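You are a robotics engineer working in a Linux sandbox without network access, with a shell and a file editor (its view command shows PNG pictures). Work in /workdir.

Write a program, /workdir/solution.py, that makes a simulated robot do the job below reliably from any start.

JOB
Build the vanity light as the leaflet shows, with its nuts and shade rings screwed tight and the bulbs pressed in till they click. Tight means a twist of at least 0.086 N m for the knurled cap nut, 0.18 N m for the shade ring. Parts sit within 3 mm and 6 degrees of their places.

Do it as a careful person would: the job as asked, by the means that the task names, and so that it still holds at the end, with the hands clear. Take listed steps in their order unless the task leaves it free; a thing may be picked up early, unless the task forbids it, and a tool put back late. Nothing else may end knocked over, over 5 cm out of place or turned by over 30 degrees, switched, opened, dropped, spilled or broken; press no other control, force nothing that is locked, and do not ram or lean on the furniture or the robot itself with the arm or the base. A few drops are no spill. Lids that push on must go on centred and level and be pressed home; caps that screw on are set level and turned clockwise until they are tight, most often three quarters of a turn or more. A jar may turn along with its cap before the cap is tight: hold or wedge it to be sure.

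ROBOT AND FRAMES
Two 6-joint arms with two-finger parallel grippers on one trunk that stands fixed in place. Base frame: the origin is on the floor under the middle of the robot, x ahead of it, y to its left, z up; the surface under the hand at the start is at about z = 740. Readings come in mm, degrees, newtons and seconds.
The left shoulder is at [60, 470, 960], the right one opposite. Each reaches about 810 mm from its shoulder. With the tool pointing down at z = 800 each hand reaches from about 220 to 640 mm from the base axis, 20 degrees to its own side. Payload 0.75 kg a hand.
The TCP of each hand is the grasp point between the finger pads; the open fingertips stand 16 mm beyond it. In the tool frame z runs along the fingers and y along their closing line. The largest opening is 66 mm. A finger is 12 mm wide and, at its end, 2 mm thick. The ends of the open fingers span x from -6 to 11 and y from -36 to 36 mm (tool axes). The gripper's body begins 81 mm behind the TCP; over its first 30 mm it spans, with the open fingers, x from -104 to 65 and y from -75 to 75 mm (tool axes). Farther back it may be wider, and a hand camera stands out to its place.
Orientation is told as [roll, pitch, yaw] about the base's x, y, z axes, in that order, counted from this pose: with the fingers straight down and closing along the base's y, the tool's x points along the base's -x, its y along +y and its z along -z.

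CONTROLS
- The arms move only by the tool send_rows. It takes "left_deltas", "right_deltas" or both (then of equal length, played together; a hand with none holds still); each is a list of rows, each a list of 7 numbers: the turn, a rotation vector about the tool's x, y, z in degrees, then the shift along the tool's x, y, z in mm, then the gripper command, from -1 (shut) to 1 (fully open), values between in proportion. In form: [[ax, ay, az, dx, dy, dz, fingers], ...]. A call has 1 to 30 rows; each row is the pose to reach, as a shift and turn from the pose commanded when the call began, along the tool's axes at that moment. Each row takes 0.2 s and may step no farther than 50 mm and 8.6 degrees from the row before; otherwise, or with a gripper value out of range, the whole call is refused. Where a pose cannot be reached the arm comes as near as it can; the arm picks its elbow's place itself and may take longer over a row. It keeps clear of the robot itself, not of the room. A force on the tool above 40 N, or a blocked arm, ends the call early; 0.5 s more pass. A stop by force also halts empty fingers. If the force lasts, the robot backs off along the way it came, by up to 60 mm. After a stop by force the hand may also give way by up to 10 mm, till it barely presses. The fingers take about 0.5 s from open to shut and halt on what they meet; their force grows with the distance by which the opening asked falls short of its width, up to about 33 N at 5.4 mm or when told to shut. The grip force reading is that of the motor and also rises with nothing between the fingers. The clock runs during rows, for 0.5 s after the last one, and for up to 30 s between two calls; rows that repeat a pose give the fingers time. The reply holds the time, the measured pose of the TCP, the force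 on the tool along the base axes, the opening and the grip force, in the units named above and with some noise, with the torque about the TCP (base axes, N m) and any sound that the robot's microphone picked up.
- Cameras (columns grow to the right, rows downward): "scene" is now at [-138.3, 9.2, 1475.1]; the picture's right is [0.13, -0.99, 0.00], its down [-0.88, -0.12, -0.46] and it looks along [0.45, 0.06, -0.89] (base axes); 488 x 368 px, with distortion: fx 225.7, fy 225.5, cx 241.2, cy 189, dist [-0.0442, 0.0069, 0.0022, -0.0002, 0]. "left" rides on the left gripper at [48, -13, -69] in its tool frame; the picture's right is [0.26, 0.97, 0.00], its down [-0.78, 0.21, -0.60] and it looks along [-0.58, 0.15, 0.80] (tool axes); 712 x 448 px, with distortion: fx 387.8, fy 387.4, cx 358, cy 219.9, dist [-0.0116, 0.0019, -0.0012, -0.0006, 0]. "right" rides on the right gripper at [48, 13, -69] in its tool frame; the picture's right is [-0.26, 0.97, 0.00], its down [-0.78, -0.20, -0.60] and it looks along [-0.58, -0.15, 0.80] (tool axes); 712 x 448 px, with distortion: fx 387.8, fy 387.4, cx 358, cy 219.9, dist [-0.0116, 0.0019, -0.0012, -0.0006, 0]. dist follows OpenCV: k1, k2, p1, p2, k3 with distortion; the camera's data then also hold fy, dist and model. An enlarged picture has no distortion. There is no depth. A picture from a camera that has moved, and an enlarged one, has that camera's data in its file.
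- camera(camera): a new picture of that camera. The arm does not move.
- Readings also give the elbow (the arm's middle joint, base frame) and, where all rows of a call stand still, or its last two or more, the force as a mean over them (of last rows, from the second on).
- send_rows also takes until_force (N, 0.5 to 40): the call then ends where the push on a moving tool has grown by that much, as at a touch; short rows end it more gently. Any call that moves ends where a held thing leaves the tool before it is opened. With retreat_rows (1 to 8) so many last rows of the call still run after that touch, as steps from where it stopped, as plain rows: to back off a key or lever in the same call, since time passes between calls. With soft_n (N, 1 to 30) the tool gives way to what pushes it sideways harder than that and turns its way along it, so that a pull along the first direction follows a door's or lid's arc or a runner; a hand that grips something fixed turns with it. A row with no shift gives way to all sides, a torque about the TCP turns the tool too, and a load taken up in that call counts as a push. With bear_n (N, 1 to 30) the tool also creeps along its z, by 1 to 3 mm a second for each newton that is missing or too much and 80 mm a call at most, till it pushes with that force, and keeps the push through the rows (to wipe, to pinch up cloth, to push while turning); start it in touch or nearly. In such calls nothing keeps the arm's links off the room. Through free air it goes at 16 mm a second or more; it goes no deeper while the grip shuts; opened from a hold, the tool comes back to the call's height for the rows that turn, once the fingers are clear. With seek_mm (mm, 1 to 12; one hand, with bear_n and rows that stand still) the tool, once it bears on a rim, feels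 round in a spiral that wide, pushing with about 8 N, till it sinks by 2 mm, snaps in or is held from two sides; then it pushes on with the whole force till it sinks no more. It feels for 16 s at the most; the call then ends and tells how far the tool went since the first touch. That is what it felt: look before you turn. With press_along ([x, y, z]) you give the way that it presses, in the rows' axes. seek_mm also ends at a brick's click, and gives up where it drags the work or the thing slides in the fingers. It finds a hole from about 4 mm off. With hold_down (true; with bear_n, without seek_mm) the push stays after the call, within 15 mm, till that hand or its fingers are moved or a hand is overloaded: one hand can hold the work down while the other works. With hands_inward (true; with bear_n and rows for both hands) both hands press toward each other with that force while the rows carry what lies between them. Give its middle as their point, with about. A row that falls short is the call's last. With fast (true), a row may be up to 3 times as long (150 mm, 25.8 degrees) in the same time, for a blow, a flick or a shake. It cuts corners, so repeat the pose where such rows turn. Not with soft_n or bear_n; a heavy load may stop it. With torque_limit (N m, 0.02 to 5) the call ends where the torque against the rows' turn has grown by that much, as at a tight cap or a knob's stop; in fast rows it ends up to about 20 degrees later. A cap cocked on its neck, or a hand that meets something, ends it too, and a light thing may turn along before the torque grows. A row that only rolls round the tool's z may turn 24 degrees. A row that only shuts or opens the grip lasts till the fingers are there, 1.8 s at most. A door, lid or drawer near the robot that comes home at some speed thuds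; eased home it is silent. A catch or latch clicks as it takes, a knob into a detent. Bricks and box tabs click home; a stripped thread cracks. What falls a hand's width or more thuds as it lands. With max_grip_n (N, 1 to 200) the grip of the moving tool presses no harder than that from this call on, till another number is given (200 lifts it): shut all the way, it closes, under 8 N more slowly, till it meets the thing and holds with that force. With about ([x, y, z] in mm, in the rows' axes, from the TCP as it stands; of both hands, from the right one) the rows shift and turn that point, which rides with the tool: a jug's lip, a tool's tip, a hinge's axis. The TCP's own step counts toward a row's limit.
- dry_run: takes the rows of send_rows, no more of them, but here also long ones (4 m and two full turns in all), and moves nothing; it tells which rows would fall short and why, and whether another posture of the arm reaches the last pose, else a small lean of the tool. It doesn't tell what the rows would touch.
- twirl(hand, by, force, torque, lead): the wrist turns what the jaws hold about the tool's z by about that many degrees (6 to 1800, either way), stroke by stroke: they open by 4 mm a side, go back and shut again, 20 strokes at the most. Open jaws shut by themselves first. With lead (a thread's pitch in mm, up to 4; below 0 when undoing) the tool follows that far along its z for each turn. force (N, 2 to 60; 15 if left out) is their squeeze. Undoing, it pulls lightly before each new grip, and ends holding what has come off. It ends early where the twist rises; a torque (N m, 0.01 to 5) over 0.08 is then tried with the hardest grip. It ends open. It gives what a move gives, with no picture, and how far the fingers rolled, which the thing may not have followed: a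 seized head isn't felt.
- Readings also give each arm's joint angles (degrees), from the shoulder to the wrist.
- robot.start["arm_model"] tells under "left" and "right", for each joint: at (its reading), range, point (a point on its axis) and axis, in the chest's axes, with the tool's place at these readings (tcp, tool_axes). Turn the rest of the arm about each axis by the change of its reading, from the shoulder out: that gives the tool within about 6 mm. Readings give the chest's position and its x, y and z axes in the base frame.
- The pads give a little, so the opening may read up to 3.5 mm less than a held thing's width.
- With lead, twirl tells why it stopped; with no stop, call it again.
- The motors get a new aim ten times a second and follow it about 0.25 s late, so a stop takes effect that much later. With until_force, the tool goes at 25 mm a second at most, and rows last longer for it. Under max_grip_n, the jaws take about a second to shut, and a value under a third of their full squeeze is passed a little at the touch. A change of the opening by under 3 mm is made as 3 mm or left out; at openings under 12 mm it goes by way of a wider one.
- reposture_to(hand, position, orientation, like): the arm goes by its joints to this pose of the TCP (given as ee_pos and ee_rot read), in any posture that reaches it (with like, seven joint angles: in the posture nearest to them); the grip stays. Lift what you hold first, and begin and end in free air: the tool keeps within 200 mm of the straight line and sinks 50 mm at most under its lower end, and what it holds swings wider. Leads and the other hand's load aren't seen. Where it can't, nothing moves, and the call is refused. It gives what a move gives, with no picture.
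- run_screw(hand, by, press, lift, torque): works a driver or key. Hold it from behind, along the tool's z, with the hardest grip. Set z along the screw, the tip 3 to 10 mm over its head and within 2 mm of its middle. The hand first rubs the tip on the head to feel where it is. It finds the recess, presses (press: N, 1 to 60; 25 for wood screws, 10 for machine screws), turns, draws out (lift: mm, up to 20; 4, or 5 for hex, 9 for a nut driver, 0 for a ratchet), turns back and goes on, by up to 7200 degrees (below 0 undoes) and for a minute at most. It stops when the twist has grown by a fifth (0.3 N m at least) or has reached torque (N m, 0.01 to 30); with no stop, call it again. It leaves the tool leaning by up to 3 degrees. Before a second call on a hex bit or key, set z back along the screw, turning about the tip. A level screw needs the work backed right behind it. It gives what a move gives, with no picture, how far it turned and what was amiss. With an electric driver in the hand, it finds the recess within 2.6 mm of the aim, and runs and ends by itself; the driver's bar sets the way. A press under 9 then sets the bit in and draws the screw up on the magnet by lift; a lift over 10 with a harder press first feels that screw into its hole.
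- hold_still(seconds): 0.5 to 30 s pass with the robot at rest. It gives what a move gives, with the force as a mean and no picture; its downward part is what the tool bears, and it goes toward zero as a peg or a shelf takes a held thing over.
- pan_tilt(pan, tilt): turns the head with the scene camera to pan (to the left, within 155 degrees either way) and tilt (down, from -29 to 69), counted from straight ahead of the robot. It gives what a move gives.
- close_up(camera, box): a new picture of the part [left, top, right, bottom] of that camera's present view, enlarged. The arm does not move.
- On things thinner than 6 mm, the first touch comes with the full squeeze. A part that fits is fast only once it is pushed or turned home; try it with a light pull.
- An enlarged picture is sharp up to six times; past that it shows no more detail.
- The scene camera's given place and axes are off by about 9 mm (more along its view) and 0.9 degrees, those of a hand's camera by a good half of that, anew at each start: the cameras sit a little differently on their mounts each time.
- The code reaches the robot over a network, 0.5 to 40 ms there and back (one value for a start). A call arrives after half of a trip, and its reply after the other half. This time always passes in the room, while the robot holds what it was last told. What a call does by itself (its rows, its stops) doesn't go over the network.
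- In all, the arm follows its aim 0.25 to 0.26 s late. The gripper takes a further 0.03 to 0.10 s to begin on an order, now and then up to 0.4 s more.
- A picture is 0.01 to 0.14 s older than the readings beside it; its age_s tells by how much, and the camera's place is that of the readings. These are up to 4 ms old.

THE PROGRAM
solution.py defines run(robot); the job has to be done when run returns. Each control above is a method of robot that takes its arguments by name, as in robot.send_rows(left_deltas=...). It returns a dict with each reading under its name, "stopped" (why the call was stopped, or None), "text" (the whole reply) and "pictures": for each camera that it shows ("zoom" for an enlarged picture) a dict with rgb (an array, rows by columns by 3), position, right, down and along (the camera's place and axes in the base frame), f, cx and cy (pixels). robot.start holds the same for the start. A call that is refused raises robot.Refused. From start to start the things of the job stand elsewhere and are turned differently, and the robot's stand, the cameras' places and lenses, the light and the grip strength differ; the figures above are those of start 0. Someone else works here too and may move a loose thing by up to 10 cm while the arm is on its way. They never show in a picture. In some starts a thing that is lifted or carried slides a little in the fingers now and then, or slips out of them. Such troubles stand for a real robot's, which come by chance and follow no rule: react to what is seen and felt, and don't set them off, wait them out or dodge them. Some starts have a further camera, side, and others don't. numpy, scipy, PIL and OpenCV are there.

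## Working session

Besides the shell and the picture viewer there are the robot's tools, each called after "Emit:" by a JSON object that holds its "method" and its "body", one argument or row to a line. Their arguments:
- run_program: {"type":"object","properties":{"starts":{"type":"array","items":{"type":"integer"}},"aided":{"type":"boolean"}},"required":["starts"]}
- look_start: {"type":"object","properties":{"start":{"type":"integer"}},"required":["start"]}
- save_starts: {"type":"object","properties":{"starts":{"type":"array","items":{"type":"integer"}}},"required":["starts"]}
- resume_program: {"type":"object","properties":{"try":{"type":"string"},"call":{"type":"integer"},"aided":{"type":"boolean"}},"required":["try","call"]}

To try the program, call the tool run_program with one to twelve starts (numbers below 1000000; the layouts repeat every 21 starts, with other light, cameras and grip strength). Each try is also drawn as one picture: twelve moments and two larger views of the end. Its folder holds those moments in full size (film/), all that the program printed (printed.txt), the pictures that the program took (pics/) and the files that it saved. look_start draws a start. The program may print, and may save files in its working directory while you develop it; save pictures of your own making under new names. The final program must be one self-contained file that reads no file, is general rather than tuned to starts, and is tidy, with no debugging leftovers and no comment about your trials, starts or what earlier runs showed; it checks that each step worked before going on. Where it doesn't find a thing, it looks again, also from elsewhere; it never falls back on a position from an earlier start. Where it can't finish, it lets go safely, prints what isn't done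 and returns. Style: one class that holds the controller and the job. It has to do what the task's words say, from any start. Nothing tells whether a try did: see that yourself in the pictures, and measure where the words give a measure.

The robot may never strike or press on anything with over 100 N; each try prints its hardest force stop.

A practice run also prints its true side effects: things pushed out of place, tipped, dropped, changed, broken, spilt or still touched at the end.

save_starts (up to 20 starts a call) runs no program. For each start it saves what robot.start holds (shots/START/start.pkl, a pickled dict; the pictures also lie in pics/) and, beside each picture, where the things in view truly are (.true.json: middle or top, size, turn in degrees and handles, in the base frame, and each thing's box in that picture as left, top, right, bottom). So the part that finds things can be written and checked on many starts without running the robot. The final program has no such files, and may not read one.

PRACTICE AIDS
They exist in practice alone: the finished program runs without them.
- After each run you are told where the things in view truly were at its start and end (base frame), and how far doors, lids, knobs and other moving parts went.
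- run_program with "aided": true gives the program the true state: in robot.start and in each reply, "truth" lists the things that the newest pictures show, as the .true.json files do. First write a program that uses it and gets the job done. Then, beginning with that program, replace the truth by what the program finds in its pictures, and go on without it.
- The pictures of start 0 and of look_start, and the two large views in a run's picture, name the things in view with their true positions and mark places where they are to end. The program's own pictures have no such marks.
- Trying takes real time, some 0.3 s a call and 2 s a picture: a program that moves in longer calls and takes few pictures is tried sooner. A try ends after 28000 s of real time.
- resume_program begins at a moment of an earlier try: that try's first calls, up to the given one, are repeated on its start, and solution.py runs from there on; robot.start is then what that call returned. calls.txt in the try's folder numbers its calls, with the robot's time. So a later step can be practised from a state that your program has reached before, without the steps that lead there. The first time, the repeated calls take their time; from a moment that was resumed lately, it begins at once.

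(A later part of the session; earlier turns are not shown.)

```bash
cd /workdir && cat src/vision.py src/arms.py
```

```text
import itertools
import math
import re
from types import SimpleNamespace as Record

import cv2
import numpy as np
from scipy.spatial import ConvexHull
from scipy.spatial.transform import Rotation

cv2.setNumThreads(1)
UP = np.array([0.0, 0.0, 1.0])


# ---------------------------------------------------------------- poses (4 x 4, mm and radians)

def unit(v):
    v = np.asarray(v, float)
    return v / np.maximum(np.linalg.norm(v, axis=-1, keepdims=True), 1e-12)


def turn(rotvec):
    return cv2.Rodrigues(np.asarray(rotvec, float))[0]


def rotvec(R):
    return Rotation.from_matrix(R[:3, :3]).as_rotvec()


def pose(position=(0, 0, 0), R=None):
    T = np.eye(4)
    T[:3, 3] = position
    if R is not None:
        T[:3, :3] = R[:3, :3]
    return T


def inverse(T):
    return np.linalg.inv(T)


def carry(T, points):
    return np.asarray(points, float) @ T[:3, :3].T + T[:3, 3]


def shifted(T, by):
    return pose(T[:3, 3] + by, T)


def swing(a, b):
    """The smallest rotation that takes direction a to direction b."""
    a, b = unit(a), unit(b)
    axis = np.cross(a, b)
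    if np.linalg.norm(axis) < 1e-9 and a @ b < 0:
        axis = np.cross(a, np.eye(3)[np.argmin(abs(a))])
        return turn(unit(axis) * math.pi)
    return turn(unit(axis) * math.atan2(np.linalg.norm(axis), a @ b))


def degrees_between(a, b):
    return math.degrees(math.acos(np.clip(unit(a) @ unit(b), -1, 1)))


def difference(A, B):
    """Shift and rotation vector from pose B to pose A, in their common frame."""
    return np.r_[A[:3, 3] - B[:3, 3], rotvec(A[:3, :3] @ B[:3, :3].T)]


def moved(T, step):
    """The inverse of difference: T shifted, and turned about its own origin."""
    return pose(T[:3, 3] + step[:3], turn(step[3:]) @ T[:3, :3])


def lever(arm):
    """Takes a shift and turn at one point to the shift and turn at another, arm away from it."""
    B = np.eye(6)
    B[:3, 3:] = np.cross(np.eye(3), arm).T
    return B


def too_long(rows):
    """Whether any of these rows steps farther than a plain row may."""
    rows = np.vstack([np.zeros(7), rows])
    turns = Rotation.from_rotvec(rows[:, :3], degrees=True)
    return (np.linalg.norm(np.diff(rows[:, 3:6], axis=0), axis=1).max() > 49.5
            or np.degrees((turns[:-1].inv() * turns[1:]).magnitude()).max() > 8.5)


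# ---------------------------------------------------------------- shapes

def lathe(profile, rims, walls, balls=()):
    """A solid of revolution about z. The profile (r, z) runs anticlockwise; rims lists the corners that show
    as edges, walls the segments whose outline shows, balls the heights and radii of its spheres."""
    P = np.array(profile, float)
    D = np.roll(P, -1, 0) - P
    N = unit(np.c_[D[:, 1], -D[:, 0]])
    return Record(kind="lathe", P=P, D=D, N=N, rims=list(rims), walls=list(walls), balls=list(balls),
                  middle=np.array([0, 0, (P[:, 1].min() + P[:, 1].max()) / 2]),
                  size=math.hypot(P[:, 0].max(), np.ptp(P[:, 1]) / 2))


def block(length, width, low, high, holes=(), feet=True):
    """A box along y, with round holes (y, radius) in its top."""
    x, y = width / 2, length / 2
    ring = [(-x, -y), (x, -y), (x, y), (-x, y)]
    lines = []
    for a, b in zip(ring, ring[1:] + ring[:1]):
        lines += [((*a, high), (*b, high)), ((*a, low), (*a, high))]
        if feet:
            lines.append(((*a, low), (*b, low)))
    return Record(kind="block", lines=np.array(lines, float), holes=list(holes), top=high,
                  normals=np.r_[np.eye(3), -np.eye(3)], offsets=np.array([x, y, high, x, y, -low]),
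                  middle=np.array([0, 0, (low + high) / 2]), size=math.hypot(x, y, (high - low) / 2))


def hull(corners, lines=()):
    """A convex solid; lines are the pairs of corners whose edge shows."""
    corners = np.array(corners, float)
    faces = np.unique(ConvexHull(corners).equations.round(6), axis=0)
    middle = (corners.min(0) + corners.max(0)) / 2
    return Record(kind="block", lines=corners[np.array(lines, int).reshape(-1, 2)], holes=[], normals=faces[:, :3],
                  offsets=-faces[:, 3], middle=middle, size=np.linalg.norm(corners - middle, axis=1).max())


def circle(radius, step):
    a = np.linspace(0, 2 * math.pi, int(np.clip(2 * math.pi * radius / step, 12, 120)), endpoint=False)
    return np.c_[np.cos(a), np.sin(a), 0 * a], np.c_[-np.sin(a), np.cos(a), 0 * a]


def outline(shape, eye, step):
    """Points on a shape's edges as seen from eye: places, tangents and the way out of the solid."""
    found = []
    if shape.kind == "block":
        for a, b in shape.lines:
            n = max(int(np.linalg.norm(b - a) / (1.5 * step)), 1)
            X = a + (b - a) * ((np.arange(n) + 0.5) / n)[:, None]
            found.append((X, np.tile(unit(b - a), (n, 1)), 0 * X))
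        for y, radius in shape.holes:
            out, along = circle(radius, step)
            found.append((out * radius + [0, y, shape.top], along, 0 * out))
    else:
        for i in shape.rims:
            (r, z), n = shape.P[i], unit(shape.N[i] + shape.N[i - 1])
            out, along = circle(r, step)
            found.append((out * r + [0, 0, z], along, out * n[0] + UP * n[1]))
        for z, radius in shape.balls:
            sine, R = radius / max(np.linalg.norm(eye - UP * z), radius), swing(UP, eye - UP * z)
            out, along = circle(radius, step)
            out = (out * math.sqrt(1 - sine ** 2) + UP * sine) @ R.T
            found.append((UP * z + out * radius, along @ R.T, out))
        reach, bearing = math.hypot(eye[0], eye[1]), math.atan2(eye[1], eye[0])
        for i in shape.walls:
            n = max(int(round(np.linalg.norm(shape.D[i]) / step)), 1)
            r, z = (shape.P[i] + shape.D[i] * ((np.arange(n) + 0.5) / n)[:, None]).T
            nr, nz = shape.N[i]
            c = (nr * r - nz * (eye[2] - z)) / (nr * reach + 1e-9)
            r, z, c = (v[abs(c) < 0.97] for v in (r, z, c))
            for side in (1, -1):
                a = bearing + side * np.arccos(c)
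                out = np.c_[np.cos(a), np.sin(a), 0 * a]
                X, N = out * r[:, None] + UP * z[:, None], out * nr + UP * nz
                found.append((X, unit(np.cross(N, eye - X)), N))
    return [np.concatenate(v) for v in zip(*found)] if found else [np.zeros((0, 3))] * 3


def hides(shape, points, eye):
    """Which points the shape hides from eye (all in the shape's frame)."""
    hidden = np.zeros(len(points), bool)
    rays = unit(eye - points)
    to = shape.middle - points
    along = np.maximum((to * rays).sum(1), 0)
    near = np.linalg.norm(to - rays * along[:, None], axis=1) < shape.size + 1
    X, V = points[near], rays[near]
    if shape.kind == "block":
        rate = V @ shape.normals.T
        t = (shape.offsets - 0.3 - X @ shape.normals.T) / np.where(abs(rate) < 1e-9, 1e-9, rate)
        hidden[near] = np.where(rate < 0, t, 0).max(1, initial=0) < np.where(rate >= 0, t, 1e9).min(1, initial=1e9)
        return hidden
    r0, z0 = shape.P.T
    dr, dz = shape.D.T
    dz = np.where(abs(dz) < 1e-3, 1e-3, dz)
    s0, s1 = (X[:, 2:] - z0) / dz, V[:, 2:] / dz
    p, q = r0 + dr * s0, dr * s1
    a = (V[:, :2] ** 2).sum(1)[:, None] - q * q
    b = (X[:, :2] * V[:, :2]).sum(1)[:, None] - p * q
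    root = b * b - a * ((X[:, :2] ** 2).sum(1)[:, None] - p * p)
    for sign in (1, -1):
        t = (sign * np.sqrt(abs(root)) - b) / np.where(abs(a) < 1e-12, 1e-12, a)
        s = s0 + s1 * t
        hidden[near] |= ((root > 0) & (t > 0) & (s >= 0) & (s <= 1)).any(1)
    return hidden


# ---------------------------------------------------------------- pictures

def smoothed(rgb):
    return cv2.GaussianBlur(np.log(rgb.astype(np.float32) + 25), (0, 0), 0.8)


def view_of(picture):
    """A picture made ready for edge finding. T is the camera's pose: x right, y down, z along."""
    u, _, vt = np.linalg.svd(np.array([picture[k] for k in ("right", "down", "along")], float).T)
    rgb = np.asarray(picture["rgb"])
    return Record(T=pose(picture["position"], u @ vt), rgb=rgb, image=smoothed(rgb), size=np.array(rgb.shape[1::-1]),
                  f=np.array([picture["f"], picture.get("fy", picture["f"])], float),
                  c=np.array([picture["cx"], picture["cy"]], float),
                  dist=np.array(picture.get("dist", np.zeros(5)), float))


def pixels(view, X):
    """Where points given in the camera's frame show in the picture."""
    depth = np.maximum(X[..., 2], 1e-3)
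    x, y = np.clip(X[..., 0] / depth, -2, 2), np.clip(X[..., 1] / depth, -2, 2)
    k1, k2, p1, p2, k3 = view.dist
    s = x * x + y * y
    k = 1 + s * (k1 + s * (k2 + s * k3))
    return np.stack([x * k + 2 * p1 * x * y + p2 * (s + 2 * x * x),
                     y * k + 2 * p2 * x * y + p1 * (s + 2 * y * y)], -1) * view.f + view.c


def project(view, X):
    return pixels(view, carry(inverse(view.T), X))


def on_level(view, uv, z):
    """Where the rays through pixels meet the level z."""
    K = np.array([[view.f[0], 0, view.c[0]], [0, view.f[1], view.c[1]], [0, 0, 1]])
    xy = cv2.undistortPoints(np.asarray(uv, float).reshape(-1, 1, 2), K, view.dist)[:, 0]
    rays = np.c_[xy, np.ones(len(xy))] @ view.T[:3, :3].T
    return (view.T[:3, 3] + rays * ((z - view.T[2, 3]) / rays[:, 2:])).reshape(np.shape(uv)[:-1] + (3,))


def sample(image, uv):
    uv = np.asarray(uv, np.float32)
    flat = uv.reshape(-1, uv.shape[-2], 2)
    values = [cv2.remap(image, part, None, cv2.INTER_LINEAR, borderMode=cv2.BORDER_REPLICATE)
              for part in np.array_split(flat, len(flat) // 30000 + 1)]
    return np.concatenate(values).reshape(uv.shape[:-1] + image.shape[2:])


def edges_of(view, solids, screens=(), spacing=5.0):
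    """The visible edge points of solids, a list of (shape, pose), with their pixels and normals there."""
    eye, found = view.T[:3, 3], []
    for shape, T in solids:
        own = carry(inverse(T), eye)
        distance = max(np.linalg.norm(own - shape.middle) - 0.5 * min(shape.size, 100), 40)
        X, along, out = outline(shape, own, spacing * distance / view.f[0])
        found.append((carry(T, X), along @ T[:3, :3].T, out @ T[:3, :3].T))
    X, along, out = (np.concatenate(v) for v in zip(*found))
    owner = np.repeat(np.arange(len(found)), [len(points) for points, _, _ in found])
    C = carry(inverse(view.T), X)
    uv = pixels(view, C)
    keep = (C[:, 2] > 20) & (uv > 4).all(1) & (uv < view.size - 5).all(1)
    for shape, T in list(solids) + list(screens):
        back = inverse(T)
        keep[keep] = ~hides(shape, carry(back, (X + 0.4 * out)[keep]), carry(back, eye))
    X, uv = X[keep], uv[keep]
    tangent = unit(project(view, X + 0.1 * along[keep]) - uv)
    return Record(X=X, uv=uv, normal=np.c_[-tangent[:, 1], tangent[:, 0]], tangent=tangent, owner=owner[keep])


def edge_strength(view, edges, reach):
    """The picture's contrast across each edge point, at each whole pixel up to reach to both sides."""
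    steps = np.arange(-reach - 1, reach + 2)[None, :, None]
    line = edges.uv[:, None] + steps * edges.normal[:, None]
    colour = sum(sample(view.image, line + k * edges.tangent[:, None]) for k in (-1.5, 0, 1.5)) / 3
    return np.sqrt((((colour[:, 2:] - colour[:, :-2]) / 2) ** 2).mean(-1))


def edge_peaks(view, edges, reach):
    """For each edge point, the offsets (pixels) of the picture's edges near it and their worth (0 to 1)."""
    s = edge_strength(view, edges, reach + 1)
    left, mid, right = s[:, :-2], s[:, 1:-1], s[:, 2:]
    offset = np.arange(-reach, reach + 1) + np.clip((right - left) / (2 * np.maximum(2 * mid - left - right, 1e-9)), -0.5, 0.5)
    worth = mid ** 2 / (mid ** 2 + 0.025 ** 2) * ((mid >= left) & (mid > right) & (mid > 0.008))
    return offset, worth


def normal_rows(view, edges, origin):
    """How each edge point moves across its edge (pixels) as its body shifts, or turns about origin."""
    C = carry(inverse(view.T), edges.X)
    n = edges.normal * view.f
    g = np.c_[n, -(n * C[:, :2]).sum(1) / C[:, 2]] / C[:, 2:] @ view.T[:3, :3].T
    return np.c_[g, np.cross(edges.X - origin, g)]


def fit_body(views, solids, T, spread, screens=(), reaches=(10, 6, 3, 2), prior=None, trust=None):
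    """Moves a body (solids posed in its frame, now at T) till its edges lie on those of the pictures.
    spread is the 6 x 6 covariance of the prior pose, in the terms of difference(). trust weighs the solids."""
    prior = T if prior is None else prior
    trust = np.ones(len(solids)) if trust is None else trust
    stiffness = np.linalg.inv(spread)
    result = Record(T=T, score=0.0, count=0, information=np.zeros((6, 6)))
    for reach in reaches:
        found = []
        for view in views:
            edges = edges_of(view, [(s, T @ P) for s, P in solids], list(screens) + getattr(view, "screens", []))
            if len(edges.X):
                found.append((normal_rows(view, edges, T[:3, 3]), *edge_peaks(view, edges, reach + 2), trust[edges.owner]))
        if sum(len(rows) for rows, *_ in found) < 8:
            return Record(T=T, score=0.0, count=0, information=np.zeros((6, 6)))
        J, offset, worth, trusted = (np.concatenate(v) for v in zip(*found))
        known, step = difference(T, prior), np.zeros(6)
        for width in np.geomspace(reach * 0.6, max(reach * 0.25, 0.7), 5):
            miss = offset - (J @ step)[:, None]
            vote = worth * np.exp(-0.5 * (miss / width) ** 2)
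            total = vote.sum(1)
            target = (vote * offset).sum(1) / np.maximum(total, 1e-9)
            weight = trusted * total / (total + 0.15) * np.minimum(total + 0.2, 1) / (2.0 * max(width, 1))
            information = J.T @ (J * weight[:, None])
            step = np.linalg.solve(information + stiffness, J.T @ (weight * target) - stiffness @ known)
        T = moved(T, step)
        miss = offset - (J @ step)[:, None]
        result = Record(T=T, score=float((worth * np.exp(-0.5 * (miss / 1.0) ** 2)).max(1).mean()), count=len(J),
                        information=information)
    return result


def spread_of(shift, degrees):
    return np.diag(np.r_[np.broadcast_to(shift, 3), np.radians(np.broadcast_to(degrees, 3))] ** 2)


def edge_maps(image, slack):
    """For each of eight directions, how clearly an edge with that normal passes within slack pixels."""
    gx, gy = (cv2.Sobel(image, cv2.CV_32F, i, 1 - i, ksize=3, scale=1 / 8) for i in (1, 0))
    xx, xy, yy = ((a * b).mean(-1) for a, b in ((gx, gx), (gx, gy), (gy, gy)))
    total, maps = xx + yy + 1e-9, []
    disc = cv2.getStructuringElement(cv2.MORPH_ELLIPSE, (2 * slack + 1,) * 2)
    for a in np.arange(8) * math.pi / 8:
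        c, s = np.float32(math.cos(a)), np.float32(math.sin(a))
        across = c * c * xx + 2 * c * s * xy + s * s * yy
        clear = across / (across + np.float32(0.03 ** 2)) * (across / total) ** 4
        maps.append(cv2.GaussianBlur(cv2.dilate(clear, disc), (0, 0), 0.5 + 0.5 * slack))
    return np.array(maps)


def direction_bins(normals):
    return np.round(np.arctan2(normals[:, 1], normals[:, 0]) / (math.pi / 8)).astype(int) % 8


def best_places(score, count, apart, least=0.0):
    """The (row, column) of the highest peaks of a score map."""
    score, found = score.copy(), []
    for _ in range(count):
        row, column = np.unravel_index(np.argmax(score), score.shape)
        if score[row, column] <= least:
            break
        found.append((row, column))
        score[max(row - apart, 0):row + apart + 1, max(column - apart, 0):column + apart + 1] = -1
    return found


def view_maps(view):
    """The edge maps of a view, at half its size."""
    if not hasattr(view, "maps"):
        view.maps = edge_maps(cv2.resize(view.image, None, fx=0.5, fy=0.5, interpolation=cv2.INTER_AREA), 1)
    return view.maps


def scored_shifts(view, edges, radius, count):
    """The shifts in the picture, up to radius pixels, under which the edge points fit it best, with their scores."""
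    r = int(radius / 2) + 1
    corners = np.round(edges.uv / 2 - 0.25).astype(int) - r
    low, high = corners.min(0), corners.max(0) + 2 * r + 1
    maps = view_maps(view)[:, max(low[1], 0):high[1], max(low[0], 0):high[0]]
    before = np.maximum(-low, 0)
    maps = np.pad(maps, [(0, 0), *zip(before[::-1], (high - low - before)[::-1] - maps.shape[1:])], constant_values=0.25)
    score = np.zeros((2 * r + 1,) * 2, np.float32)
    for k, (u, v) in zip(direction_bins(edges.normal), corners - low):
        score += maps[k, v:v + 2 * r + 1, u:u + 2 * r + 1]
    return [(score[row, column] / len(edges.uv), 2.0 * np.array([column - r, row - r]))
            for row, column in best_places(score, count, 4)]


# ---------------------------------------------------------------- the arms

DOWN = np.diag([-1.0, 1.0, -1.0])
UPPER_ARM, ELBOW_OFFSET, FOREARM, HAND = 300.0, 60.0, 300.0, 199.7
LIMITS = np.radians([[-170, -100, 8, -120, 11, -170], [170, 69.8, 165, 120, 122, 170]])
REACH = 597.0
LEAST_STEP = np.radians([0.05, 0.15, 0.15, 0.05, 0.05, 0.1])
LOST = np.radians([1.0, 2.2, 2.2, 1.5, 1.5, 2.0])
OPENING, FINGERTIP = 66.0, 16.0
# What is unknown about an arm: its joints' zeros, the place of its foot, and that of its fingers.
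ARM_SPREAD = np.r_[np.radians([1.0, 1.0, 1.0, 2.5, 2.0, 2.0]), [5, 3, 1], np.radians([0.25] * 3),
                   [0.7, 0.4, 0.8], np.radians([0.3] * 3)]


def spins(axis, angles):
    """Rotations about x, y or z (0, 1, 2), for one angle or many."""
    i, j = (axis + 1) % 3, (axis + 2) % 3
    R = np.zeros(np.shape(angles) + (3, 3))
    R[..., axis, axis] = 1
    R[..., i, i] = R[..., j, j] = np.cos(angles)
    R[..., j, i] = np.sin(angles)
    R[..., i, j] = -R[..., j, i]
    return R


def forward(q):
    """The tool's pose, counted from the shoulder, for one set of joint angles or many."""
    upper = spins(2, q[..., 0]) @ spins(1, q[..., 1])
    fore = upper @ spins(1, q[..., 2])
    T = np.tile(np.eye(4), q.shape[:-1] + (1, 1))
    T[..., :3, :3] = fore @ spins(2, q[..., 3]) @ spins(1, q[..., 4]) @ spins(2, q[..., 5])
    T[..., :3, 3] = upper @ [ELBOW_OFFSET, 0, UPPER_ARM] + FOREARM * fore[..., 2] + HAND * T[..., :3, 2]
    return T


def jacobian(q):
    """How the tool shifts and turns with each joint."""
    frames, R = [], np.eye(3)
    for axis, angle in zip((2, 1, 1, 2, 1, 2), q):
        R = R @ spins(axis, angle)
        frames.append(R)
    elbow = frames[1] @ [ELBOW_OFFSET, 0, UPPER_ARM]
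    wrist = elbow + frames[2][:, 2] * FOREARM
    axes = np.array([frame[:, axis] for frame, axis in zip(frames, (2, 1, 1, 2, 1, 2))])
    levers = wrist + R[:, 2] * HAND - np.array([0 * wrist, 0 * wrist, elbow, wrist, wrist, wrist])
    return np.vstack([np.cross(axes, levers).T, axes.T])


def backward(T):
    """The joint angles for one tool pose or many, and the wrist's distance from the shoulder."""
    wrist = T[..., :3, 3] - HAND * T[..., :3, 2]
    distance = np.linalg.norm(wrist, axis=-1)
    upper, lean = math.hypot(UPPER_ARM, ELBOW_OFFSET), math.atan2(ELBOW_OFFSET, UPPER_ARM)
    bend = np.arccos(np.clip((distance ** 2 - upper ** 2 - FOREARM ** 2) / (2 * upper * FOREARM), -1, 0.995))
    waist = np.arctan2(wrist[..., 1], wrist[..., 0])
    shoulder = np.arccos(wrist[..., 2] / distance) - np.arctan2(FOREARM * np.sin(bend), upper + FOREARM * np.cos(bend))
    R = np.swapaxes(spins(2, waist) @ spins(1, shoulder + bend), -1, -2) @ T[..., :3, :3]
    return np.stack([waist, shoulder - lean, bend + lean, np.arctan2(R[..., 1, 2], R[..., 0, 2]),
                     np.arccos(np.clip(R[..., 2, 2], -1, 1)), np.arctan2(R[..., 2, 1], -R[..., 2, 0])], -1), distance


def friction(q):
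    """How far each joint's command leads it while it turns down (first row) or up (second row)."""
    reach = np.hypot(*forward(q)[:2, 3]) / 460
    return np.radians([[-0.17, -0.25 - 2.2 * reach, -0.8, -0.2, -0.35, -0.25], [0.17, -0.35 * reach, 0.2, 0.2, 0.28, 0.25]])


def camera_mount(side):
    """The hand camera's pose in the tool's frame, as drawn."""
    along = unit([-0.5777, 0.153 * side, 0.8018])
    right = unit(np.cross(along, UP))
    return pose([48, -13 * side, -69], np.c_[right, np.cross(along, right), along])


def fingers(gap, grown=0.0):
    """The ends of both fingers as solids in the tool's frame."""
    solids = []
    for side in (-1, 1):
        corners = [(x + grown * np.sign(x - 4), side * (gap / 2 + y), z)
                   for z, xs, ys in ((16.0 + grown, (9.2, -0.8), (-grown, 1.65 + grown)),
                                     (-29.0, (18.2, -16.5), (4.4 - grown, 21.6 + grown))) for y in ys for x in xs]
        solids.append(hull(corners, [(0, 1), (2, 6), (1, 5), (0, 4), (0, 2)]))
    return solids


def finger_screens(gap):
    """Solids that cover all of the fingers that the hand's camera sees."""
    roots = [hull([(x, side * (gap / 2 + y), z) for y in (3.5, 26)
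                   for x, z in ((19, -29), (-18, -29), (32, -45), (32, -70), (-33, -70))]) for side in (-1, 1)]
    return fingers(gap, 0.8) + roots


def finger_points(gap):
    """Points along the edges of both fingers, in the tool's frame."""
    tip, knuckle, root = ([(x, gap / 2 + y, z) for x in xs for y in ys] for xs, ys, z in (
        ((-0.8, 9.2), (0, 1.65), 16), ((-16.5, 18.2), (4.4, 21.6), -29), ((-33, 32), (4.4, 26), -70)))
    points = np.r_[np.linspace(tip, knuckle, 6), np.linspace(knuckle, root, 3)[1:]].reshape(-1, 3)
    return np.r_[points, points * [1, -1, 1]]


def box_points(xs, ys, zs, step):
    """A grid of points that fills a box."""
    spans = [np.linspace(low, high, math.ceil((high - low) / step) + 1) for low, high in (xs, ys, zs)]
    return np.stack(np.meshgrid(*spans, indexing="ij"), -1).reshape(-1, 3)


# The finger rail, the camera, the motor's housing and the wrist.
BODY = np.r_[box_points((-22, 22), (-75, 75), (-106, -81), 25), box_points((38, 63), (-24, 24), (-113, -63), 25),
             box_points((-104, -54), (-25, 25), (-148, -98), 25), box_points((-35, 35), (-35, 35), (-200, -130), 35)]
```

```bash
cd /workdir && cat src/things.py src/job.py
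```

```text
# ---------------------------------------------------------------- the things (each from the middle of its foot)

def arc(radius, height, middle, first, count):
    return [(radius * math.cos(a), middle + height * math.sin(a)) for a in np.radians(np.linspace(first, 90, count))]


def tube(outer, inner, height):
    return lathe([(inner, 0), (outer, 0), (outer, height), (inner, height)], [0, 1, 2, 3], [1])


TABLE, MAT = 740.0, 749.0
SOCKETS, STUDS = (-140.0, 0.0, 140.0), (-70.0, 70.0)
SOCKET_TOP, STUD_TOP, BAR_TOP = 80.0, 49.5, 38.0
SOCKET = lathe([(0, 33.8), (16, 33.8), (16, 78), (14.2, 80), (11.8, 80), (10.4, 78.4), (10.4, 68.2), (0, 68.2)], [1, 2, 5, 6], [1])
STUD = lathe([(0, 33.8), (2.4, 33.8), (2.4, 48.5), (0, 48.5)], [2], [1])
WOOD, PLATE = block(447.3, 98.5, 0, 15.5), block(398, 46.4, 15.5, 33.8)
FIXTURE = ([(WOOD, pose()), (PLATE, pose())] + [(SOCKET, pose([0, y, 0])) for y in SOCKETS]
           + [(STUD, pose([0, y, 0])) for y in STUDS])
GLOBE = 51.6
SHAPES = {
    "bar": block(410, 56, 0, 22, holes=[(y, 17.0) for y in SOCKETS] + [(y, 3.6) for y in STUDS]),
    "nut": lathe([(0, 8), (2.6, 8), (2.6, 1.2), (3.8, 0), (8.85, 0)] + arc(8.85, 6.5, 13.5, 0, 8), [2, 3, 4, 5], range(4, 12)),
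    "cup": lathe([(16.5, 0), (23, 0), (26.9, 6), (26.9, 17.5), (16.5, 17.5)], [0, 2, 3, 4], [2]),
    "gasket": lathe([(16.7, 0), (25.1, 0), (25.1, 4), (16.7, 4)], [1, 2, 3], [1]),
    "shade": lathe([(17, 0), (30, 0), (42, 6), (51.7, 14), (58.8, 24), (61.4, 33.8), (58.5, 33.8), (55.8, 24), (48.2, 15),
                    (39, 8), (29, 4.4), (17, 4.4)], [0, 5, 11], [2, 3, 4]),
    "ring": tube(22.7, 17.6, 19.6),
    "bulb": lathe([(0, 0), (8.5, 0), (10, 1.5), (10, 12), (13.5, 12), (13.7, 23.7)] + arc(22.5, 22.5, GLOBE, -46.5, 15),
                  [1, 4, 6], [2, 4, 5], [(GLOBE, 22.5)]),
}
BALL = lathe(arc(22.5, 22.5, GLOBE, -90, 13), [], [], [(GLOBE, 22.5)])
STAND = tube(17.5, 11.5, 14)
PEG = lathe([(0, 0), (20.5, 0), (20.5, 8), (15.3, 8), (15.3, 14), (0, 14)], [], [])


def skin(shape, step):
    """Points on a shape's surface, or for a box on its top and bottom."""
    if shape.kind == "block":
        low, high = shape.lines.min((0, 1)), shape.lines.max((0, 1))
        return np.concatenate([box_points((low[0], high[0]), (low[1], high[1]), (z, z), step) for z in (low[2], high[2])])
    profile = np.concatenate([np.linspace(p, p + d, math.ceil(np.linalg.norm(d) / step), endpoint=False)
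                              for p, d in zip(shape.P, shape.D)])
    return np.concatenate([circle(r, step)[0] * r + UP * z for r, z in profile])


def across(height, pitches, pad=(3.0, FINGERTIP), cost=0.0):
    """Grips across a round part. The point pad (x, z) of the fingers comes to lie at that height of its axis;
    a pitch above zero leans the tool so that its camera is on top."""
    return [Record(T=pose(UP * height, spins(1, math.radians(pitch)) @ DOWN) @ pose([-pad[0], 0, -pad[1]]), cost=cost)
            for pitch in pitches]


def by_rim(depth, pitches):
    """Grips across a flat ring, with the lowest corner of the fingertips that far below its foot."""
    shifts = np.clip(0.1 * np.array(pitches), -2, 2)
    return [across((5 - abs(shift)) * math.sin(math.radians(abs(pitch))) - depth, [pitch], (4.2 - shift, FINGERTIP))[0]
            for pitch, shift in zip(pitches, shifts)]


def by_wall(radius, height, lean, cost, pitch=0):
    """Grips on a wall that leans outward, with the camera to either side."""
    R, height = spins(1, math.radians(pitch)) @ DOWN, height + 5 * math.sin(math.radians(abs(pitch)))
    return [Record(T=pose([radius, 0, height], spins(1, math.radians(lean)) @ spins(2, side * math.pi / 2) @ R)
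                   @ pose([-4, 0, -FINGERTIP]), cost=cost) for side in (1, -1)]


def holds(opening, gaps, grips, squashes=False):
    """Gives grips the fingers' gap on the way to the part, and its range on it."""
    return [Record(opening=opening, gaps=gaps, squashes=squashes, **vars(grip)) for grip in grips]


def regrip(grip, T):
    return Record(**{**vars(grip), "T": T})


PITCHES = (0, 10, -10, 20, -20, 28, -28, 35, -35, 42, -42, 48, -48)
FLAT = (80, -80, 90, -90, 100, -100, 110, -110, 120, -120, 130, -130)
STEEP = (53, -53, 58, -58, 62, -62, 66, -66, 70, -70, 75, -75)
# In the leaflet's order. posts: where along the fixture the parts go. entry, caught, rest, seat: the heights of a
# part's foot where it meets its post, below which it is safely on it, where it is let go, and where it ends.
# top: the height at which it is pushed home. tilt: how far it is tipped as it is put on.
KINDS = {
    "bar": Record(posts=(0.0,), entry=59.5, caught=45.0, rest=16.0, seat=16.0, top=BAR_TOP, tilt=0,
                  grips=holds(66, (50, 60), [Record(T=pose(UP * 22, spins(2, math.pi / 2) @ DOWN), cost=0.0)])),
    "nut": Record(posts=STUDS, entry=STUD_TOP, caught=45.2, rest=43.0, seat=BAR_TOP, top=None, tilt=0,
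                  grips=holds(32, (12, 21.5), across(5, PITCHES) + across(10, PITCHES, cost=1.5) + across(7, STEEP + FLAT, (3, 13), 1.0))),
    "cup": Record(posts=SOCKETS, entry=SOCKET_TOP, caught=67.0, rest=BAR_TOP, seat=BAR_TOP, top=55.5, tilt=0,
                  grips=holds(66, (44, 57), across(9, PITCHES) + across(9, STEEP, cost=1.0))),
    "gasket": Record(posts=SOCKETS, entry=SOCKET_TOP + 3, caught=86.0, rest=80.0, seat=55.5, top=59.5, tilt=-10,
                     grips=holds(20, (4, 11), [grip for pitch in (0, 10, -10, 20, -20, 28, -28) for grip in by_wall(20.9, -3, 0, 0.0, pitch)])),
    "shade": Record(posts=SOCKETS, entry=SOCKET_TOP, caught=68.0, rest=59.5, seat=59.5, top=64.0, tilt=0,
                    grips=holds(20, (1, 8), by_wall(57.3, 23.7, 18, 0.0) + by_wall(55.2, 21.0, 30, 2.0) + by_wall(55.2, 22.0, 42, 6.0))),
    "ring": Record(posts=SOCKETS, entry=SOCKET_TOP, caught=75.5, rest=71.0, seat=64.0, top=None, tilt=0,
                   grips=holds(59, (38, 49), across(8, PITCHES) + across(12, PITCHES[5:] + STEEP, cost=1.5))),
    "bulb": Record(posts=SOCKETS, entry=SOCKET_TOP, caught=76.0, rest=71.0, seat=68.2, top=None, tilt=0,
                   grips=holds(58, (38, 48.5), across(GLOBE, (0, -10, -20, -30, -37, -44, -51, -58, -65, -77, -90, -102, -114), (3, 8))
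                               + across(GLOBE, (30, 40, 50, 60), (3, 8), 6.0))),
}
# A gasket stays round only when it is held by its wall, for which a peg or socket in it leaves no room.
RIM_GRIPS = holds(63, (15, 52), by_rim(5.0, PITCHES), squashes=True)
# grip: the usual and the greatest height of the fingertips above the foot. turns: about how many degrees it takes
# to the seat, with a grip of squeeze N. stop: the growth of the torque that ends a stroke there. tight: the reading
# that proves the part tight, with the wrist's friction and a margin (N m), which is neared by step degrees.
THREADS = {"nut": Record(grip=(5.0, 11.0), opening=28, width=16.9, turns=2240, squeeze=15, stop=0.08, tight=0.18, step=5.0),
           "ring": Record(grip=(6.0, 15.0), opening=55, width=44.1, turns=1100, squeeze=10, stop=0.14, tight=0.3, step=2.5)}
# The ranges of lightness and yellowness that colour_of() gives for each kind.
COLOURS = {"bar": ((-0.6, 0.6), (0.1, 0.7)), "nut": ((-0.75, -0.05), (0, 0.85)), "cup": ((-0.7, 0.45), (0, 0.78)),
           "gasket": ((-1.4, -0.25), (-0.1, 0.65)), "shade": ((0, 0.8), (-0.1, 0.35)), "ring": ((-0.8, 0.3), (0.7, 1.9)),
           "bulb": ((-0.25, 0.7), (0, 0.5))}
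# The mat and what is fixed on it, from the fixture's place at the start. The leaflet stands behind the mat.
MAT_SIDES, LEAFLET_SIDES, TABLE_SIDES = ((-160, 180), (-475, 475)), ((252, 420), (-222, 222)), ((-205, 330), (-700, 700))
TRUNK_SIDES, TRUNK_TOP = ((100, 176), (-260, 260)), 880.0
BESIDE_MAT = ((-110, 130), (525, 590))
ON_MAT = [(STAND, pose([x, 440, 0])) for x in (-75, 10, 95)] + [(PEG, pose([130, y, 0])) for y in (45, 125, 205)]
MAP_CORNER, MAP_SIZE, CELL = np.array([100, -800]), (420, 950), 2.0
SHADES_ON = [Record(kind="shade", T=pose([0, y, KINDS["shade"].seat]), slot=True) for y in SOCKETS]
STAND_OFF, RELAY_COST, EASE = 60.0, 8.0, math.radians(0.27)
TILES = ((0, 0, 364, 229), (348, 0, 712, 229), (174, 200, 538, 429))


def cells(X):
    """The cells of the height map that points lie over."""
    return tuple(np.clip(((X[..., k] - MAP_CORNER[k]) / CELL).astype(int), 0, MAP_SIZE[k] - 1) for k in (0, 1))


def overlap(heights, poses, points):
    """For each pose, how deep the lowest of the points that it carries lies in a height map."""
    X = points @ np.swapaxes(poses[..., :3, :3], -1, -2) + poses[..., None, :3, 3]
    return (heights[cells(X)] - X[..., 2]).max(-1)


def inside(X, sides, margin=0.0):
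    (x0, x1), (y0, y1) = sides
    return (X[..., 0] > x0 - margin) & (X[..., 0] < x1 + margin) & (X[..., 1] > y0 - margin) & (X[..., 1] < y1 + margin)


def lying(kind, place, heading):
    """The pose of a nut, or of a bulb, that lies on its side over a place with its top toward heading."""
    shape, over = SHAPES[kind], BALL if kind == "bulb" else SHAPES[kind]
    R = spins(2, heading) @ spins(1, math.radians(77 if kind == "bulb" else 90))
    low = (shape.P[:, 1] * R[2, 2] - shape.P[:, 0] * abs(R[2, 0])).min()
    return pose(place - R @ over.middle * [1, 1, 0] - UP * low, R)


def lean_of(T):
    """How far a tool's pose leans from pointing straight down, in degrees."""
    return degrees_between(T[:3, 2], -UP)


def backed(T, distance):
    """Poses of the tool drawn back along its fingers. One that leans far is also righted about the fingertips,
    which keeps the wrist bent."""
    righting = np.clip(np.arccos(np.clip(-T[..., 2, 2:3], -1, 1)) - 0.7, 0, 0.23) * distance / STAND_OFF
    T = T @ pose([0, 0, FINGERTIP - distance])
    T[..., :3, :3] = Rotation.from_rotvec(unit(np.cross(T[..., :3, 2], -UP)) * righting).as_matrix() @ T[..., :3, :3]
    return T @ pose([0, 0, -FINGERTIP])


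def tipped(kind, grip):
    """A part's pose over its resting one when it is let go. It may tip a little, so that the hand leans less."""
    tilt = math.radians(np.clip(lean_of(grip.T) - 35, 0, 25))
    return pose(UP * SHAPES[kind].size * math.sin(tilt), turn(unit(np.cross(grip.T[:3, 2], -UP)) * tilt))


def colour_of(view, shape, T, screens):
    """A solid's lightness against what is round it, its yellowness, and the lightness of what is round it
    against the bright parts of the picture, all as logarithms."""
    eye = view.T[:3, 3]
    X = carry(T, skin(shape, shape.size / 5))
    X = X + 0.8 * unit(eye - X)
    around = carry(T, shape.middle) + circle(shape.size, 3)[0] @ view.T[:3, :3].T * (1.15 * shape.size + 4)
    colours = []
    for points, solids in ((X, [(shape, T)] + screens), (around, view.screens)):
        uv = project(view, points)
        keep = (uv > 0).all(1) & (uv < view.size - 1).all(1)
        for solid, P in solids:
            keep[keep] = ~hides(solid, carry(inverse(P), points[keep]), carry(inverse(P), eye))
        colours.append(np.median(sample(view.image, uv[keep]) if keep.any() else view.image[::8, ::8].reshape(-1, 3), 0))
    own, ground = colours
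    return np.array([own[1] - ground[1], own[0] - own[2], ground[1] - np.percentile(view.image[::8, ::8, 1], 85)])


class Hitch(Exception):
    """A step went wrong and has to be tried again."""


class VanityLight:
    """Builds the vanity light. Poses are in the base frame, as the calibrated arms know it."""

    def __init__(self, robot):
        self.robot = robot
        self.arms = [self.new_arm("left", 1), self.new_arm("right", -1)]
        self.clicks = 0
        self.take_readings(robot.start)
        self.fixture = self.mat = None
        self.doubt = np.diag(np.r_[ARM_SPREAD, ARM_SPREAD, np.zeros(6)] ** 2)
        self.doubt[36:, 36:] = np.kron(np.ones((2, 2)), np.diag([100, 100, 0.3]) ** 2)
        self.parts, self.phantoms, self.last_seen = [], [], {}
        self.survey_lines = itertools.cycle([(235, 1100), (290, 1060), (250, 1020)])
        self.slots = [Record(kind=kind, y=y, part=None, done=False, clicks=0) for kind in KINDS for y in KINDS[kind].posts]

    # ------------------------------------------------------------ where the arms are

    def new_arm(self, name, side):
        start = self.robot.start
        shoulder = np.array(start["arm_model"][name]["point"][1]) + np.round(start["chest position"])
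        arm = Record(name=name, side=side, shoulder=shoulder, error=np.zeros(18), mount=camera_mount(side),
                     lead=np.zeros((2, 6)), way=np.ones(6, int), aim=None, sure=False, opening=OPENING,
                     held=None, parked=False)
        view = view_of(start["pictures"][name])
        arm.lens = Record(f=view.f, c=view.c, dist=view.dist, size=view.size)
        return arm

    @staticmethod
    def told_pose(arm, reply):
        R = Rotation.from_euler("xyz", reply[arm.name + "_ee_rot"], degrees=True).as_matrix()
        return pose(reply[arm.name + "_ee_pos"], R @ DOWN)

    def take_readings(self, reply):
        self.reply = reply
        self.clicks += bool(re.search("heard:.*(snap|click)", reply["text"]))
        for arm in self.arms:
            arm.q = backward(shifted(self.told_pose(arm, reply), -arm.shoulder))[0]
            arm.gap = reply[arm.name + "_finger_gap"]
            if reply["stopped"]:
                arm.aim, arm.sure = arm.q, False
            elif arm.aim is None or re.search(arm.name + " (hand out of reach|tool went since)", reply["text"]):
                arm.aim, arm.sure = arm.q + self.lead(arm, arm.q), False

    def take_bearings(self):
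        """After a refused call it is not known where the arms were told to go."""
        for arm in self.arms:
            arm.aim = None
        self.take_readings(self.robot.hold_still(seconds=0.5))

    @staticmethod
    def tool(arm, q=None):
        """The pose of the fingers at the joint readings q (one set or many), or at the present ones."""
        e = arm.error
        return pose(arm.shoulder + e[6:9], turn(e[9:12])) @ forward((arm.q if q is None else q) + e[:6]) @ moved(pose(), e[12:])

    @staticmethod
    def joints(arm, T):
        """The inverse of tool(), with the wrist's distance from the shoulder."""
        e = arm.error
        q, distance = backward(inverse(pose(arm.shoulder + e[6:9], turn(e[9:12]))) @ T @ inverse(moved(pose(), e[12:])))
        return q - e[:6], distance

    def sighting_model(self, view):
        """How the fixture, as a view shows it, moves with the unknowns (both arms' errors, the fixture's and
        the mat's place), and the scatter that they do not explain."""
        arm, p = view.arm, view.tool[:3, 3]
        first, out = 18 * (arm.side < 0), lever(self.fixture[:3, 3] - p)
        J = np.zeros((6, 42))
        J[:, first:first + 18] = out @ np.hstack([jacobian(view.q + arm.error[:6]), lever(p - arm.shoulder),
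                                                  np.kron(np.eye(2), view.tool[:3, :3])])
        J[[0, 1, 5], [36, 37, 38]] = -1
        return J, out @ spread_of([0.35, 0.35, 0.7], 0.15) @ out.T

    def unsettle_fixture(self, shift, degrees):
        """The fixture stands loose; after a touch its place is less sure."""
        self.doubt[36:39, 36:39] += np.diag([shift, shift, math.radians(degrees)]) ** 2

    def calibrate(self, view, fit):
        """An iterated Kalman step: corrects the arm's errors and the fixture's place by a fit of the fixture."""
        seen, total, blur = inverse(view.tool) @ fit.T, np.zeros(42), 2 * np.linalg.inv(fit.information + 1e-6 * np.eye(6))
        self.doubt[:36, :36] += np.diag(np.kron([view.arm.side > 0, view.arm.side < 0], 0.03 * ARM_SPREAD) ** 2)
        J, scatter = self.sighting_model(view)
        miss = difference(self.fixture, fit.T)
        surprise = miss @ np.linalg.solve(J @ self.doubt @ J.T + scatter + blur, miss)
        if surprise > 25:
            self.unsettle_fixture(max(5.0, np.linalg.norm(miss[:2])), max(1.0, abs(math.degrees(miss[5]))))
        told = difference(fit.T @ inverse(self.fixture) @ view.tool, view.tool) * D6  #dbg
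        for _ in range(3):
            J, scatter = self.sighting_model(view)
            gain = self.doubt @ J.T @ np.linalg.inv(J @ self.doubt @ J.T + scatter + blur)
            step = gain @ (difference(self.fixture, view.tool @ seen) + J @ total) - total
            total += step
            for k, arm in enumerate(self.arms):
                arm.error = arm.error + step[18 * k:18 * k + 18]
            self.fixture = moved(self.fixture, np.r_[step[36:38], 0, 0, 0, step[38]])
            self.placed(view)
        was, self.mat = self.mat, moved(self.mat, np.r_[total[39:41], 0, 0, 0, total[41]])
        for part in self.parts:
            part.T = part.T if part.slot else self.mat @ inverse(was) @ part.T
        self.doubt -= gain @ J @ self.doubt
        self.doubt = (self.doubt + self.doubt.T) / 2
        self.note('    calib %.2f n%d chi %.0f' % (fit.score, fit.count, surprise), told, 'fixture', total[36:39] * [1, 1, 57.3])  #dbg

    # ------------------------------------------------------------ moving

    def lead(self, arm, q):
        """How far the joints' commands must lead them, going the way that they last went."""
        return (friction(q) + arm.lead)[arm.way, range(6)]

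    def jump(self, arm, T):
        """Goes to T by the joints. From then on the commanded pose is known, which rows count from."""
        q = self.joints(arm, T)[0]
        arm.way = (q > arm.q).astype(int)
        arm.aim, arm.sure = q + self.lead(arm, q), True
        aim = shifted(forward(arm.aim), arm.shoulder)
        angles = Rotation.from_matrix(aim[:3, :3] @ DOWN).as_euler("xyz", degrees=True)
        self.take_readings(self.robot.reposture_to(hand=arm.name, position=aim[:3, 3].tolist(), orientation=angles.tolist()))
        if not self.reply["stopped"]:
            self.take_readings(self.robot.hold_still(seconds=0.5))
        self.feel_loads()

    def rows_for(self, arm, path):
        """Rows that carry the soft joints along a path of (joint readings, opening) in spite of their friction."""
        back, last, rows = inverse(forward(arm.aim)), arm.q, []
        arm.asked = np.zeros(6, bool)
        for q, opening in path:
            if q is not None:
                go = abs(q - last) > np.where((q > last) == arm.way, 0.3, 1) * LEAST_STEP
                arm.way = np.where(go, q > last, arm.way)
                arm.aim = np.where(go, q + self.lead(arm, q), arm.aim)
                arm.asked |= go
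                last = np.where(go, q, last)
            T, arm.opening = back @ forward(arm.aim), arm.opening if opening is None else opening
            rows.append(np.r_[np.degrees(rotvec(T)), T[:3, 3], 2 * arm.opening / OPENING - 1])
        return rows

    def follow(self, *moves, free=True, **options):
        """Plays paths, given as pairs of arm and path, together. A move through free air must run to its end,
        and teaches the joints' friction."""
        length = max(len(path) for _, path in moves)
        for first in range(0, length, 30):
            rows = {arm.name + "_deltas": np.array(self.rows_for(arm, (path + [(None, None)] * length)[first:min(first + 30, length)]))
                    for arm, path in moves}
            pace = {"fast": True} if any(map(too_long, rows.values())) else {}
            self.take_readings(self.robot.send_rows(**{k: v.tolist() for k, v in rows.items()}, **pace, **options))
            self.feel_loads()
            if self.reply["stopped"] or "out of reach" in self.reply["text"]:
                if free:
                    raise Hitch("a move was cut short: " + (self.reply["stopped"] or "out of reach"))
                return
        for arm, _ in moves if free else ():
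            surprise = arm.aim - arm.q - self.lead(arm, arm.q)
            arm.sure = arm.sure and (abs(surprise * arm.asked) < LOST).all()
            if not arm.sure: self.note('    UNSURE', np.degrees(surprise))  #dbg
            if arm.sure and self.joints(arm, self.tool(arm))[1] < 550:
                arm.lead[arm.way, range(6)] += 0.15 * np.clip(surprise, -0.006, 0.006) * arm.asked

    def holds_load(self, arm):
        return arm.gap > arm.held.grip.gaps[0] and self.reply[arm.name + "_grasp_force"] > 4

    def feel_loads(self):
        for arm in self.arms:
            if arm.held and not self.holds_load(arm):
                part = arm.held.part
                self.take_readings(self.robot.hold_still(seconds=1.0))
                if self.holds_load(arm):
                    raise Hitch(f"the {part.kind} slid in the fingers")
                part.T, arm.held = self.pose_of(part), None
                self.forget(part)
                raise Hitch(f"the {part.kind} slipped out of the fingers")

    def paced(self, arm, joints, pace=1.0, ease=True):
        """A path of evenly paced rows along a chain of joint readings, easing out at its end."""
        T = self.tool(arm, joints)
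        turns = Rotation.from_matrix(np.swapaxes(T[:-1, :3, :3], 1, 2) @ T[1:, :3, :3]).magnitude()
        times = np.max([np.linalg.norm(np.diff(T[:, :3, 3], axis=0), axis=1) / 60, turns / 0.33,
                        abs(np.diff(joints, axis=0)).max(1) / 0.4], 0) / pace
        times = np.r_[0, np.cumsum(times + 1e-6)]
        end = times[-1] - ease * min(0.2, 0.3 * times[-1])
        at = np.r_[np.linspace(0, end, math.ceil(end) + 1)[1:], [times[-1]] * ease]
        return [(q, None) for q in np.transpose([np.interp(at, times, angles) for angles in joints.T])]

    def straight(self, arm, *poses, pace=1.0, ease=True):
        """A path in straight lines through poses. A first row takes up the joints' slack, so that the tool
        sets out the right way."""
        poses = [self.tool(arm)] + list(poses)
        chain = [moved(a, difference(b, a) * t) for a, b in zip(poses, poses[1:]) for t in (0.25, 0.5, 0.75, 1)]
        joints = self.joints(arm, np.array(poses[:1] + chain))[0]
        slack = np.clip(joints[1] - arm.q, -1.1 * LEAST_STEP, 1.1 * LEAST_STEP)
        turns_back = (slack[1] > 0) != arm.way[1]
        return [(arm.q + slack, None)] * int(turns_back) + self.paced(arm, joints, pace, ease)

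    def go(self, arm, *poses, pace=1.0, **options):
        self.follow((arm, self.straight(arm, *poses, pace=pace)), **options)

    def grip(self, arm, opening, **options):
        self.follow((arm, [(None, opening)]), **options)

    def relax(self, arm, q, opening, **options):
        """Commands each joint to the middle of its friction at q, where it neither creeps nor pushes, and sets the grip."""
        aim = q + (friction(q) + arm.lead).mean(0)
        T = inverse(forward(arm.aim)) @ forward(aim)
        rows = [[*np.degrees(rotvec(T)), *T[:3, 3], 2 * gap / OPENING - 1] for gap in (arm.opening, opening)]
        arm.aim, arm.opening = aim, opening
        self.take_readings(self.robot.send_rows(**{arm.name + "_deltas": np.array(rows).tolist()}, **options))

    def raised(self, arm, T, height):
        """The joints for T raised by that much, and drawn in if it would be out of reach."""
        wrist = T[:3, 3] - HAND * T[:3, 2] + UP * height - arm.shoulder
        shift = UP * height - unit(wrist) * max(np.linalg.norm(wrist) - 585, 0) * (height > 0)
        return np.clip(self.joints(arm, shifted(T, shift))[0], *LIMITS) if height else self.joints(arm, T)[0]

    def fly(self, arm, T, opening=None):
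        """Goes to T in an arc that keeps the hand and its load clear of everything."""
        for other in self.arms:
            if other is not arm and not other.parked:
                other.parked = arm.parked = True
                self.fly(other, self.parking(other))
                other.parked = True
        arm.parked = False
        points = np.r_[BODY, finger_points(max(arm.gap, opening or 0))]
        if arm.held:
            points = np.r_[points, carry(arm.held.T, skin(SHAPES[arm.held.part.kind], 14))]
        ground, heights = np.maximum(self.relief(self.standing()).wide, MAT + 15), (0, 30, 60, 100, 160)
        ups, downs = ([self.raised(arm, P, height) for height in heights] for P in (self.tool(arm), T))
        ways = self.tool(arm, np.linspace(np.array(ups)[:, None], np.array(downs)[None], 18))
        want = np.maximum(overlap(ground, ways, points) + 25, 0)
        cost = want.max(0) + want.mean(0) + 0.04 * np.add.outer(heights, heights)
        up, down = np.unravel_index(np.argmin(cost), cost.shape)
        stops = [arm.q, ups[up], downs[down], downs[0]]
        legs = self.paced(arm, np.concatenate([np.linspace(a, b, 6) for a, b in zip(stops, stops[1:])]))
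        path = [(q, opening) for q, _ in legs]
        if not arm.sure:
            self.follow((arm, path[:-1] or [(None, opening)]))
            self.jump(arm, T)
        else:
            self.follow((arm, path))

    @staticmethod
    def parking(arm):
        return pose(arm.shoulder + [290, 0, 20], DOWN)

    def wrist_step(self, arm, point, shift, along=np.zeros(6)):
        """The step of the joints that shifts a point of the tool's frame that far in the level. The wrist makes it,
        while the other joints step by along."""
        J = (lever(self.tool(arm)[:3, :3] @ point) @ jacobian(arm.q + arm.error[:6]))[:2]
        step = np.array(along)
        step[3:] = np.linalg.solve(J[:, 3:].T @ J[:, 3:] + 400 * np.eye(3), J[:, 3:].T @ (shift[:2] - J @ along))
        return step

    def settle(self, arm, goal, point, within, tries=3):
        """Brings a point of the tool's frame to where it lies at the pose goal, most exactly in the level.
        The wrist does the fine part."""
        for attempt in range(tries + 1):
            T = self.tool(arm)
            miss = difference(goal @ pose(point), T @ pose(point))
            off = np.linalg.norm(miss[:2])
            self.note('    settle', miss * D6)  #dbg
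            miss[2] *= not -2.5 < miss[2] < 4.5
            if np.linalg.norm(miss[:3]) > (25 if attempt < tries else 7):
                arm.sure = False
                raise Hitch("the hand did not get to its place")
            if off < within * (1 + 0.15 * attempt) and not miss[2] or attempt == tries:
                return
            J = lever(T[:3, :3] @ point) @ jacobian(arm.q + arm.error[:6])
            weight = 1 / np.array([0.1, 0.1, 1.3, 0.012, 0.012, 0.012])
            for joints in ([3, 4], [0, 4], [3, 4, 5], [0, 3, 4, 5], [0, 1, 3, 4, 5], [0, 2, 3, 4, 5], [0, 1, 2, 3, 4, 5]):
                step = np.zeros(6)
                step[joints] = np.linalg.lstsq(weight[:, None] * J[:, joints], weight * miss, rcond=None)[0]
                if np.linalg.norm(weight * (miss - J @ step)) < 1.8:
                    break
            self.follow((arm, [(arm.q + np.clip(step, -0.06, 0.06), None)]))
```

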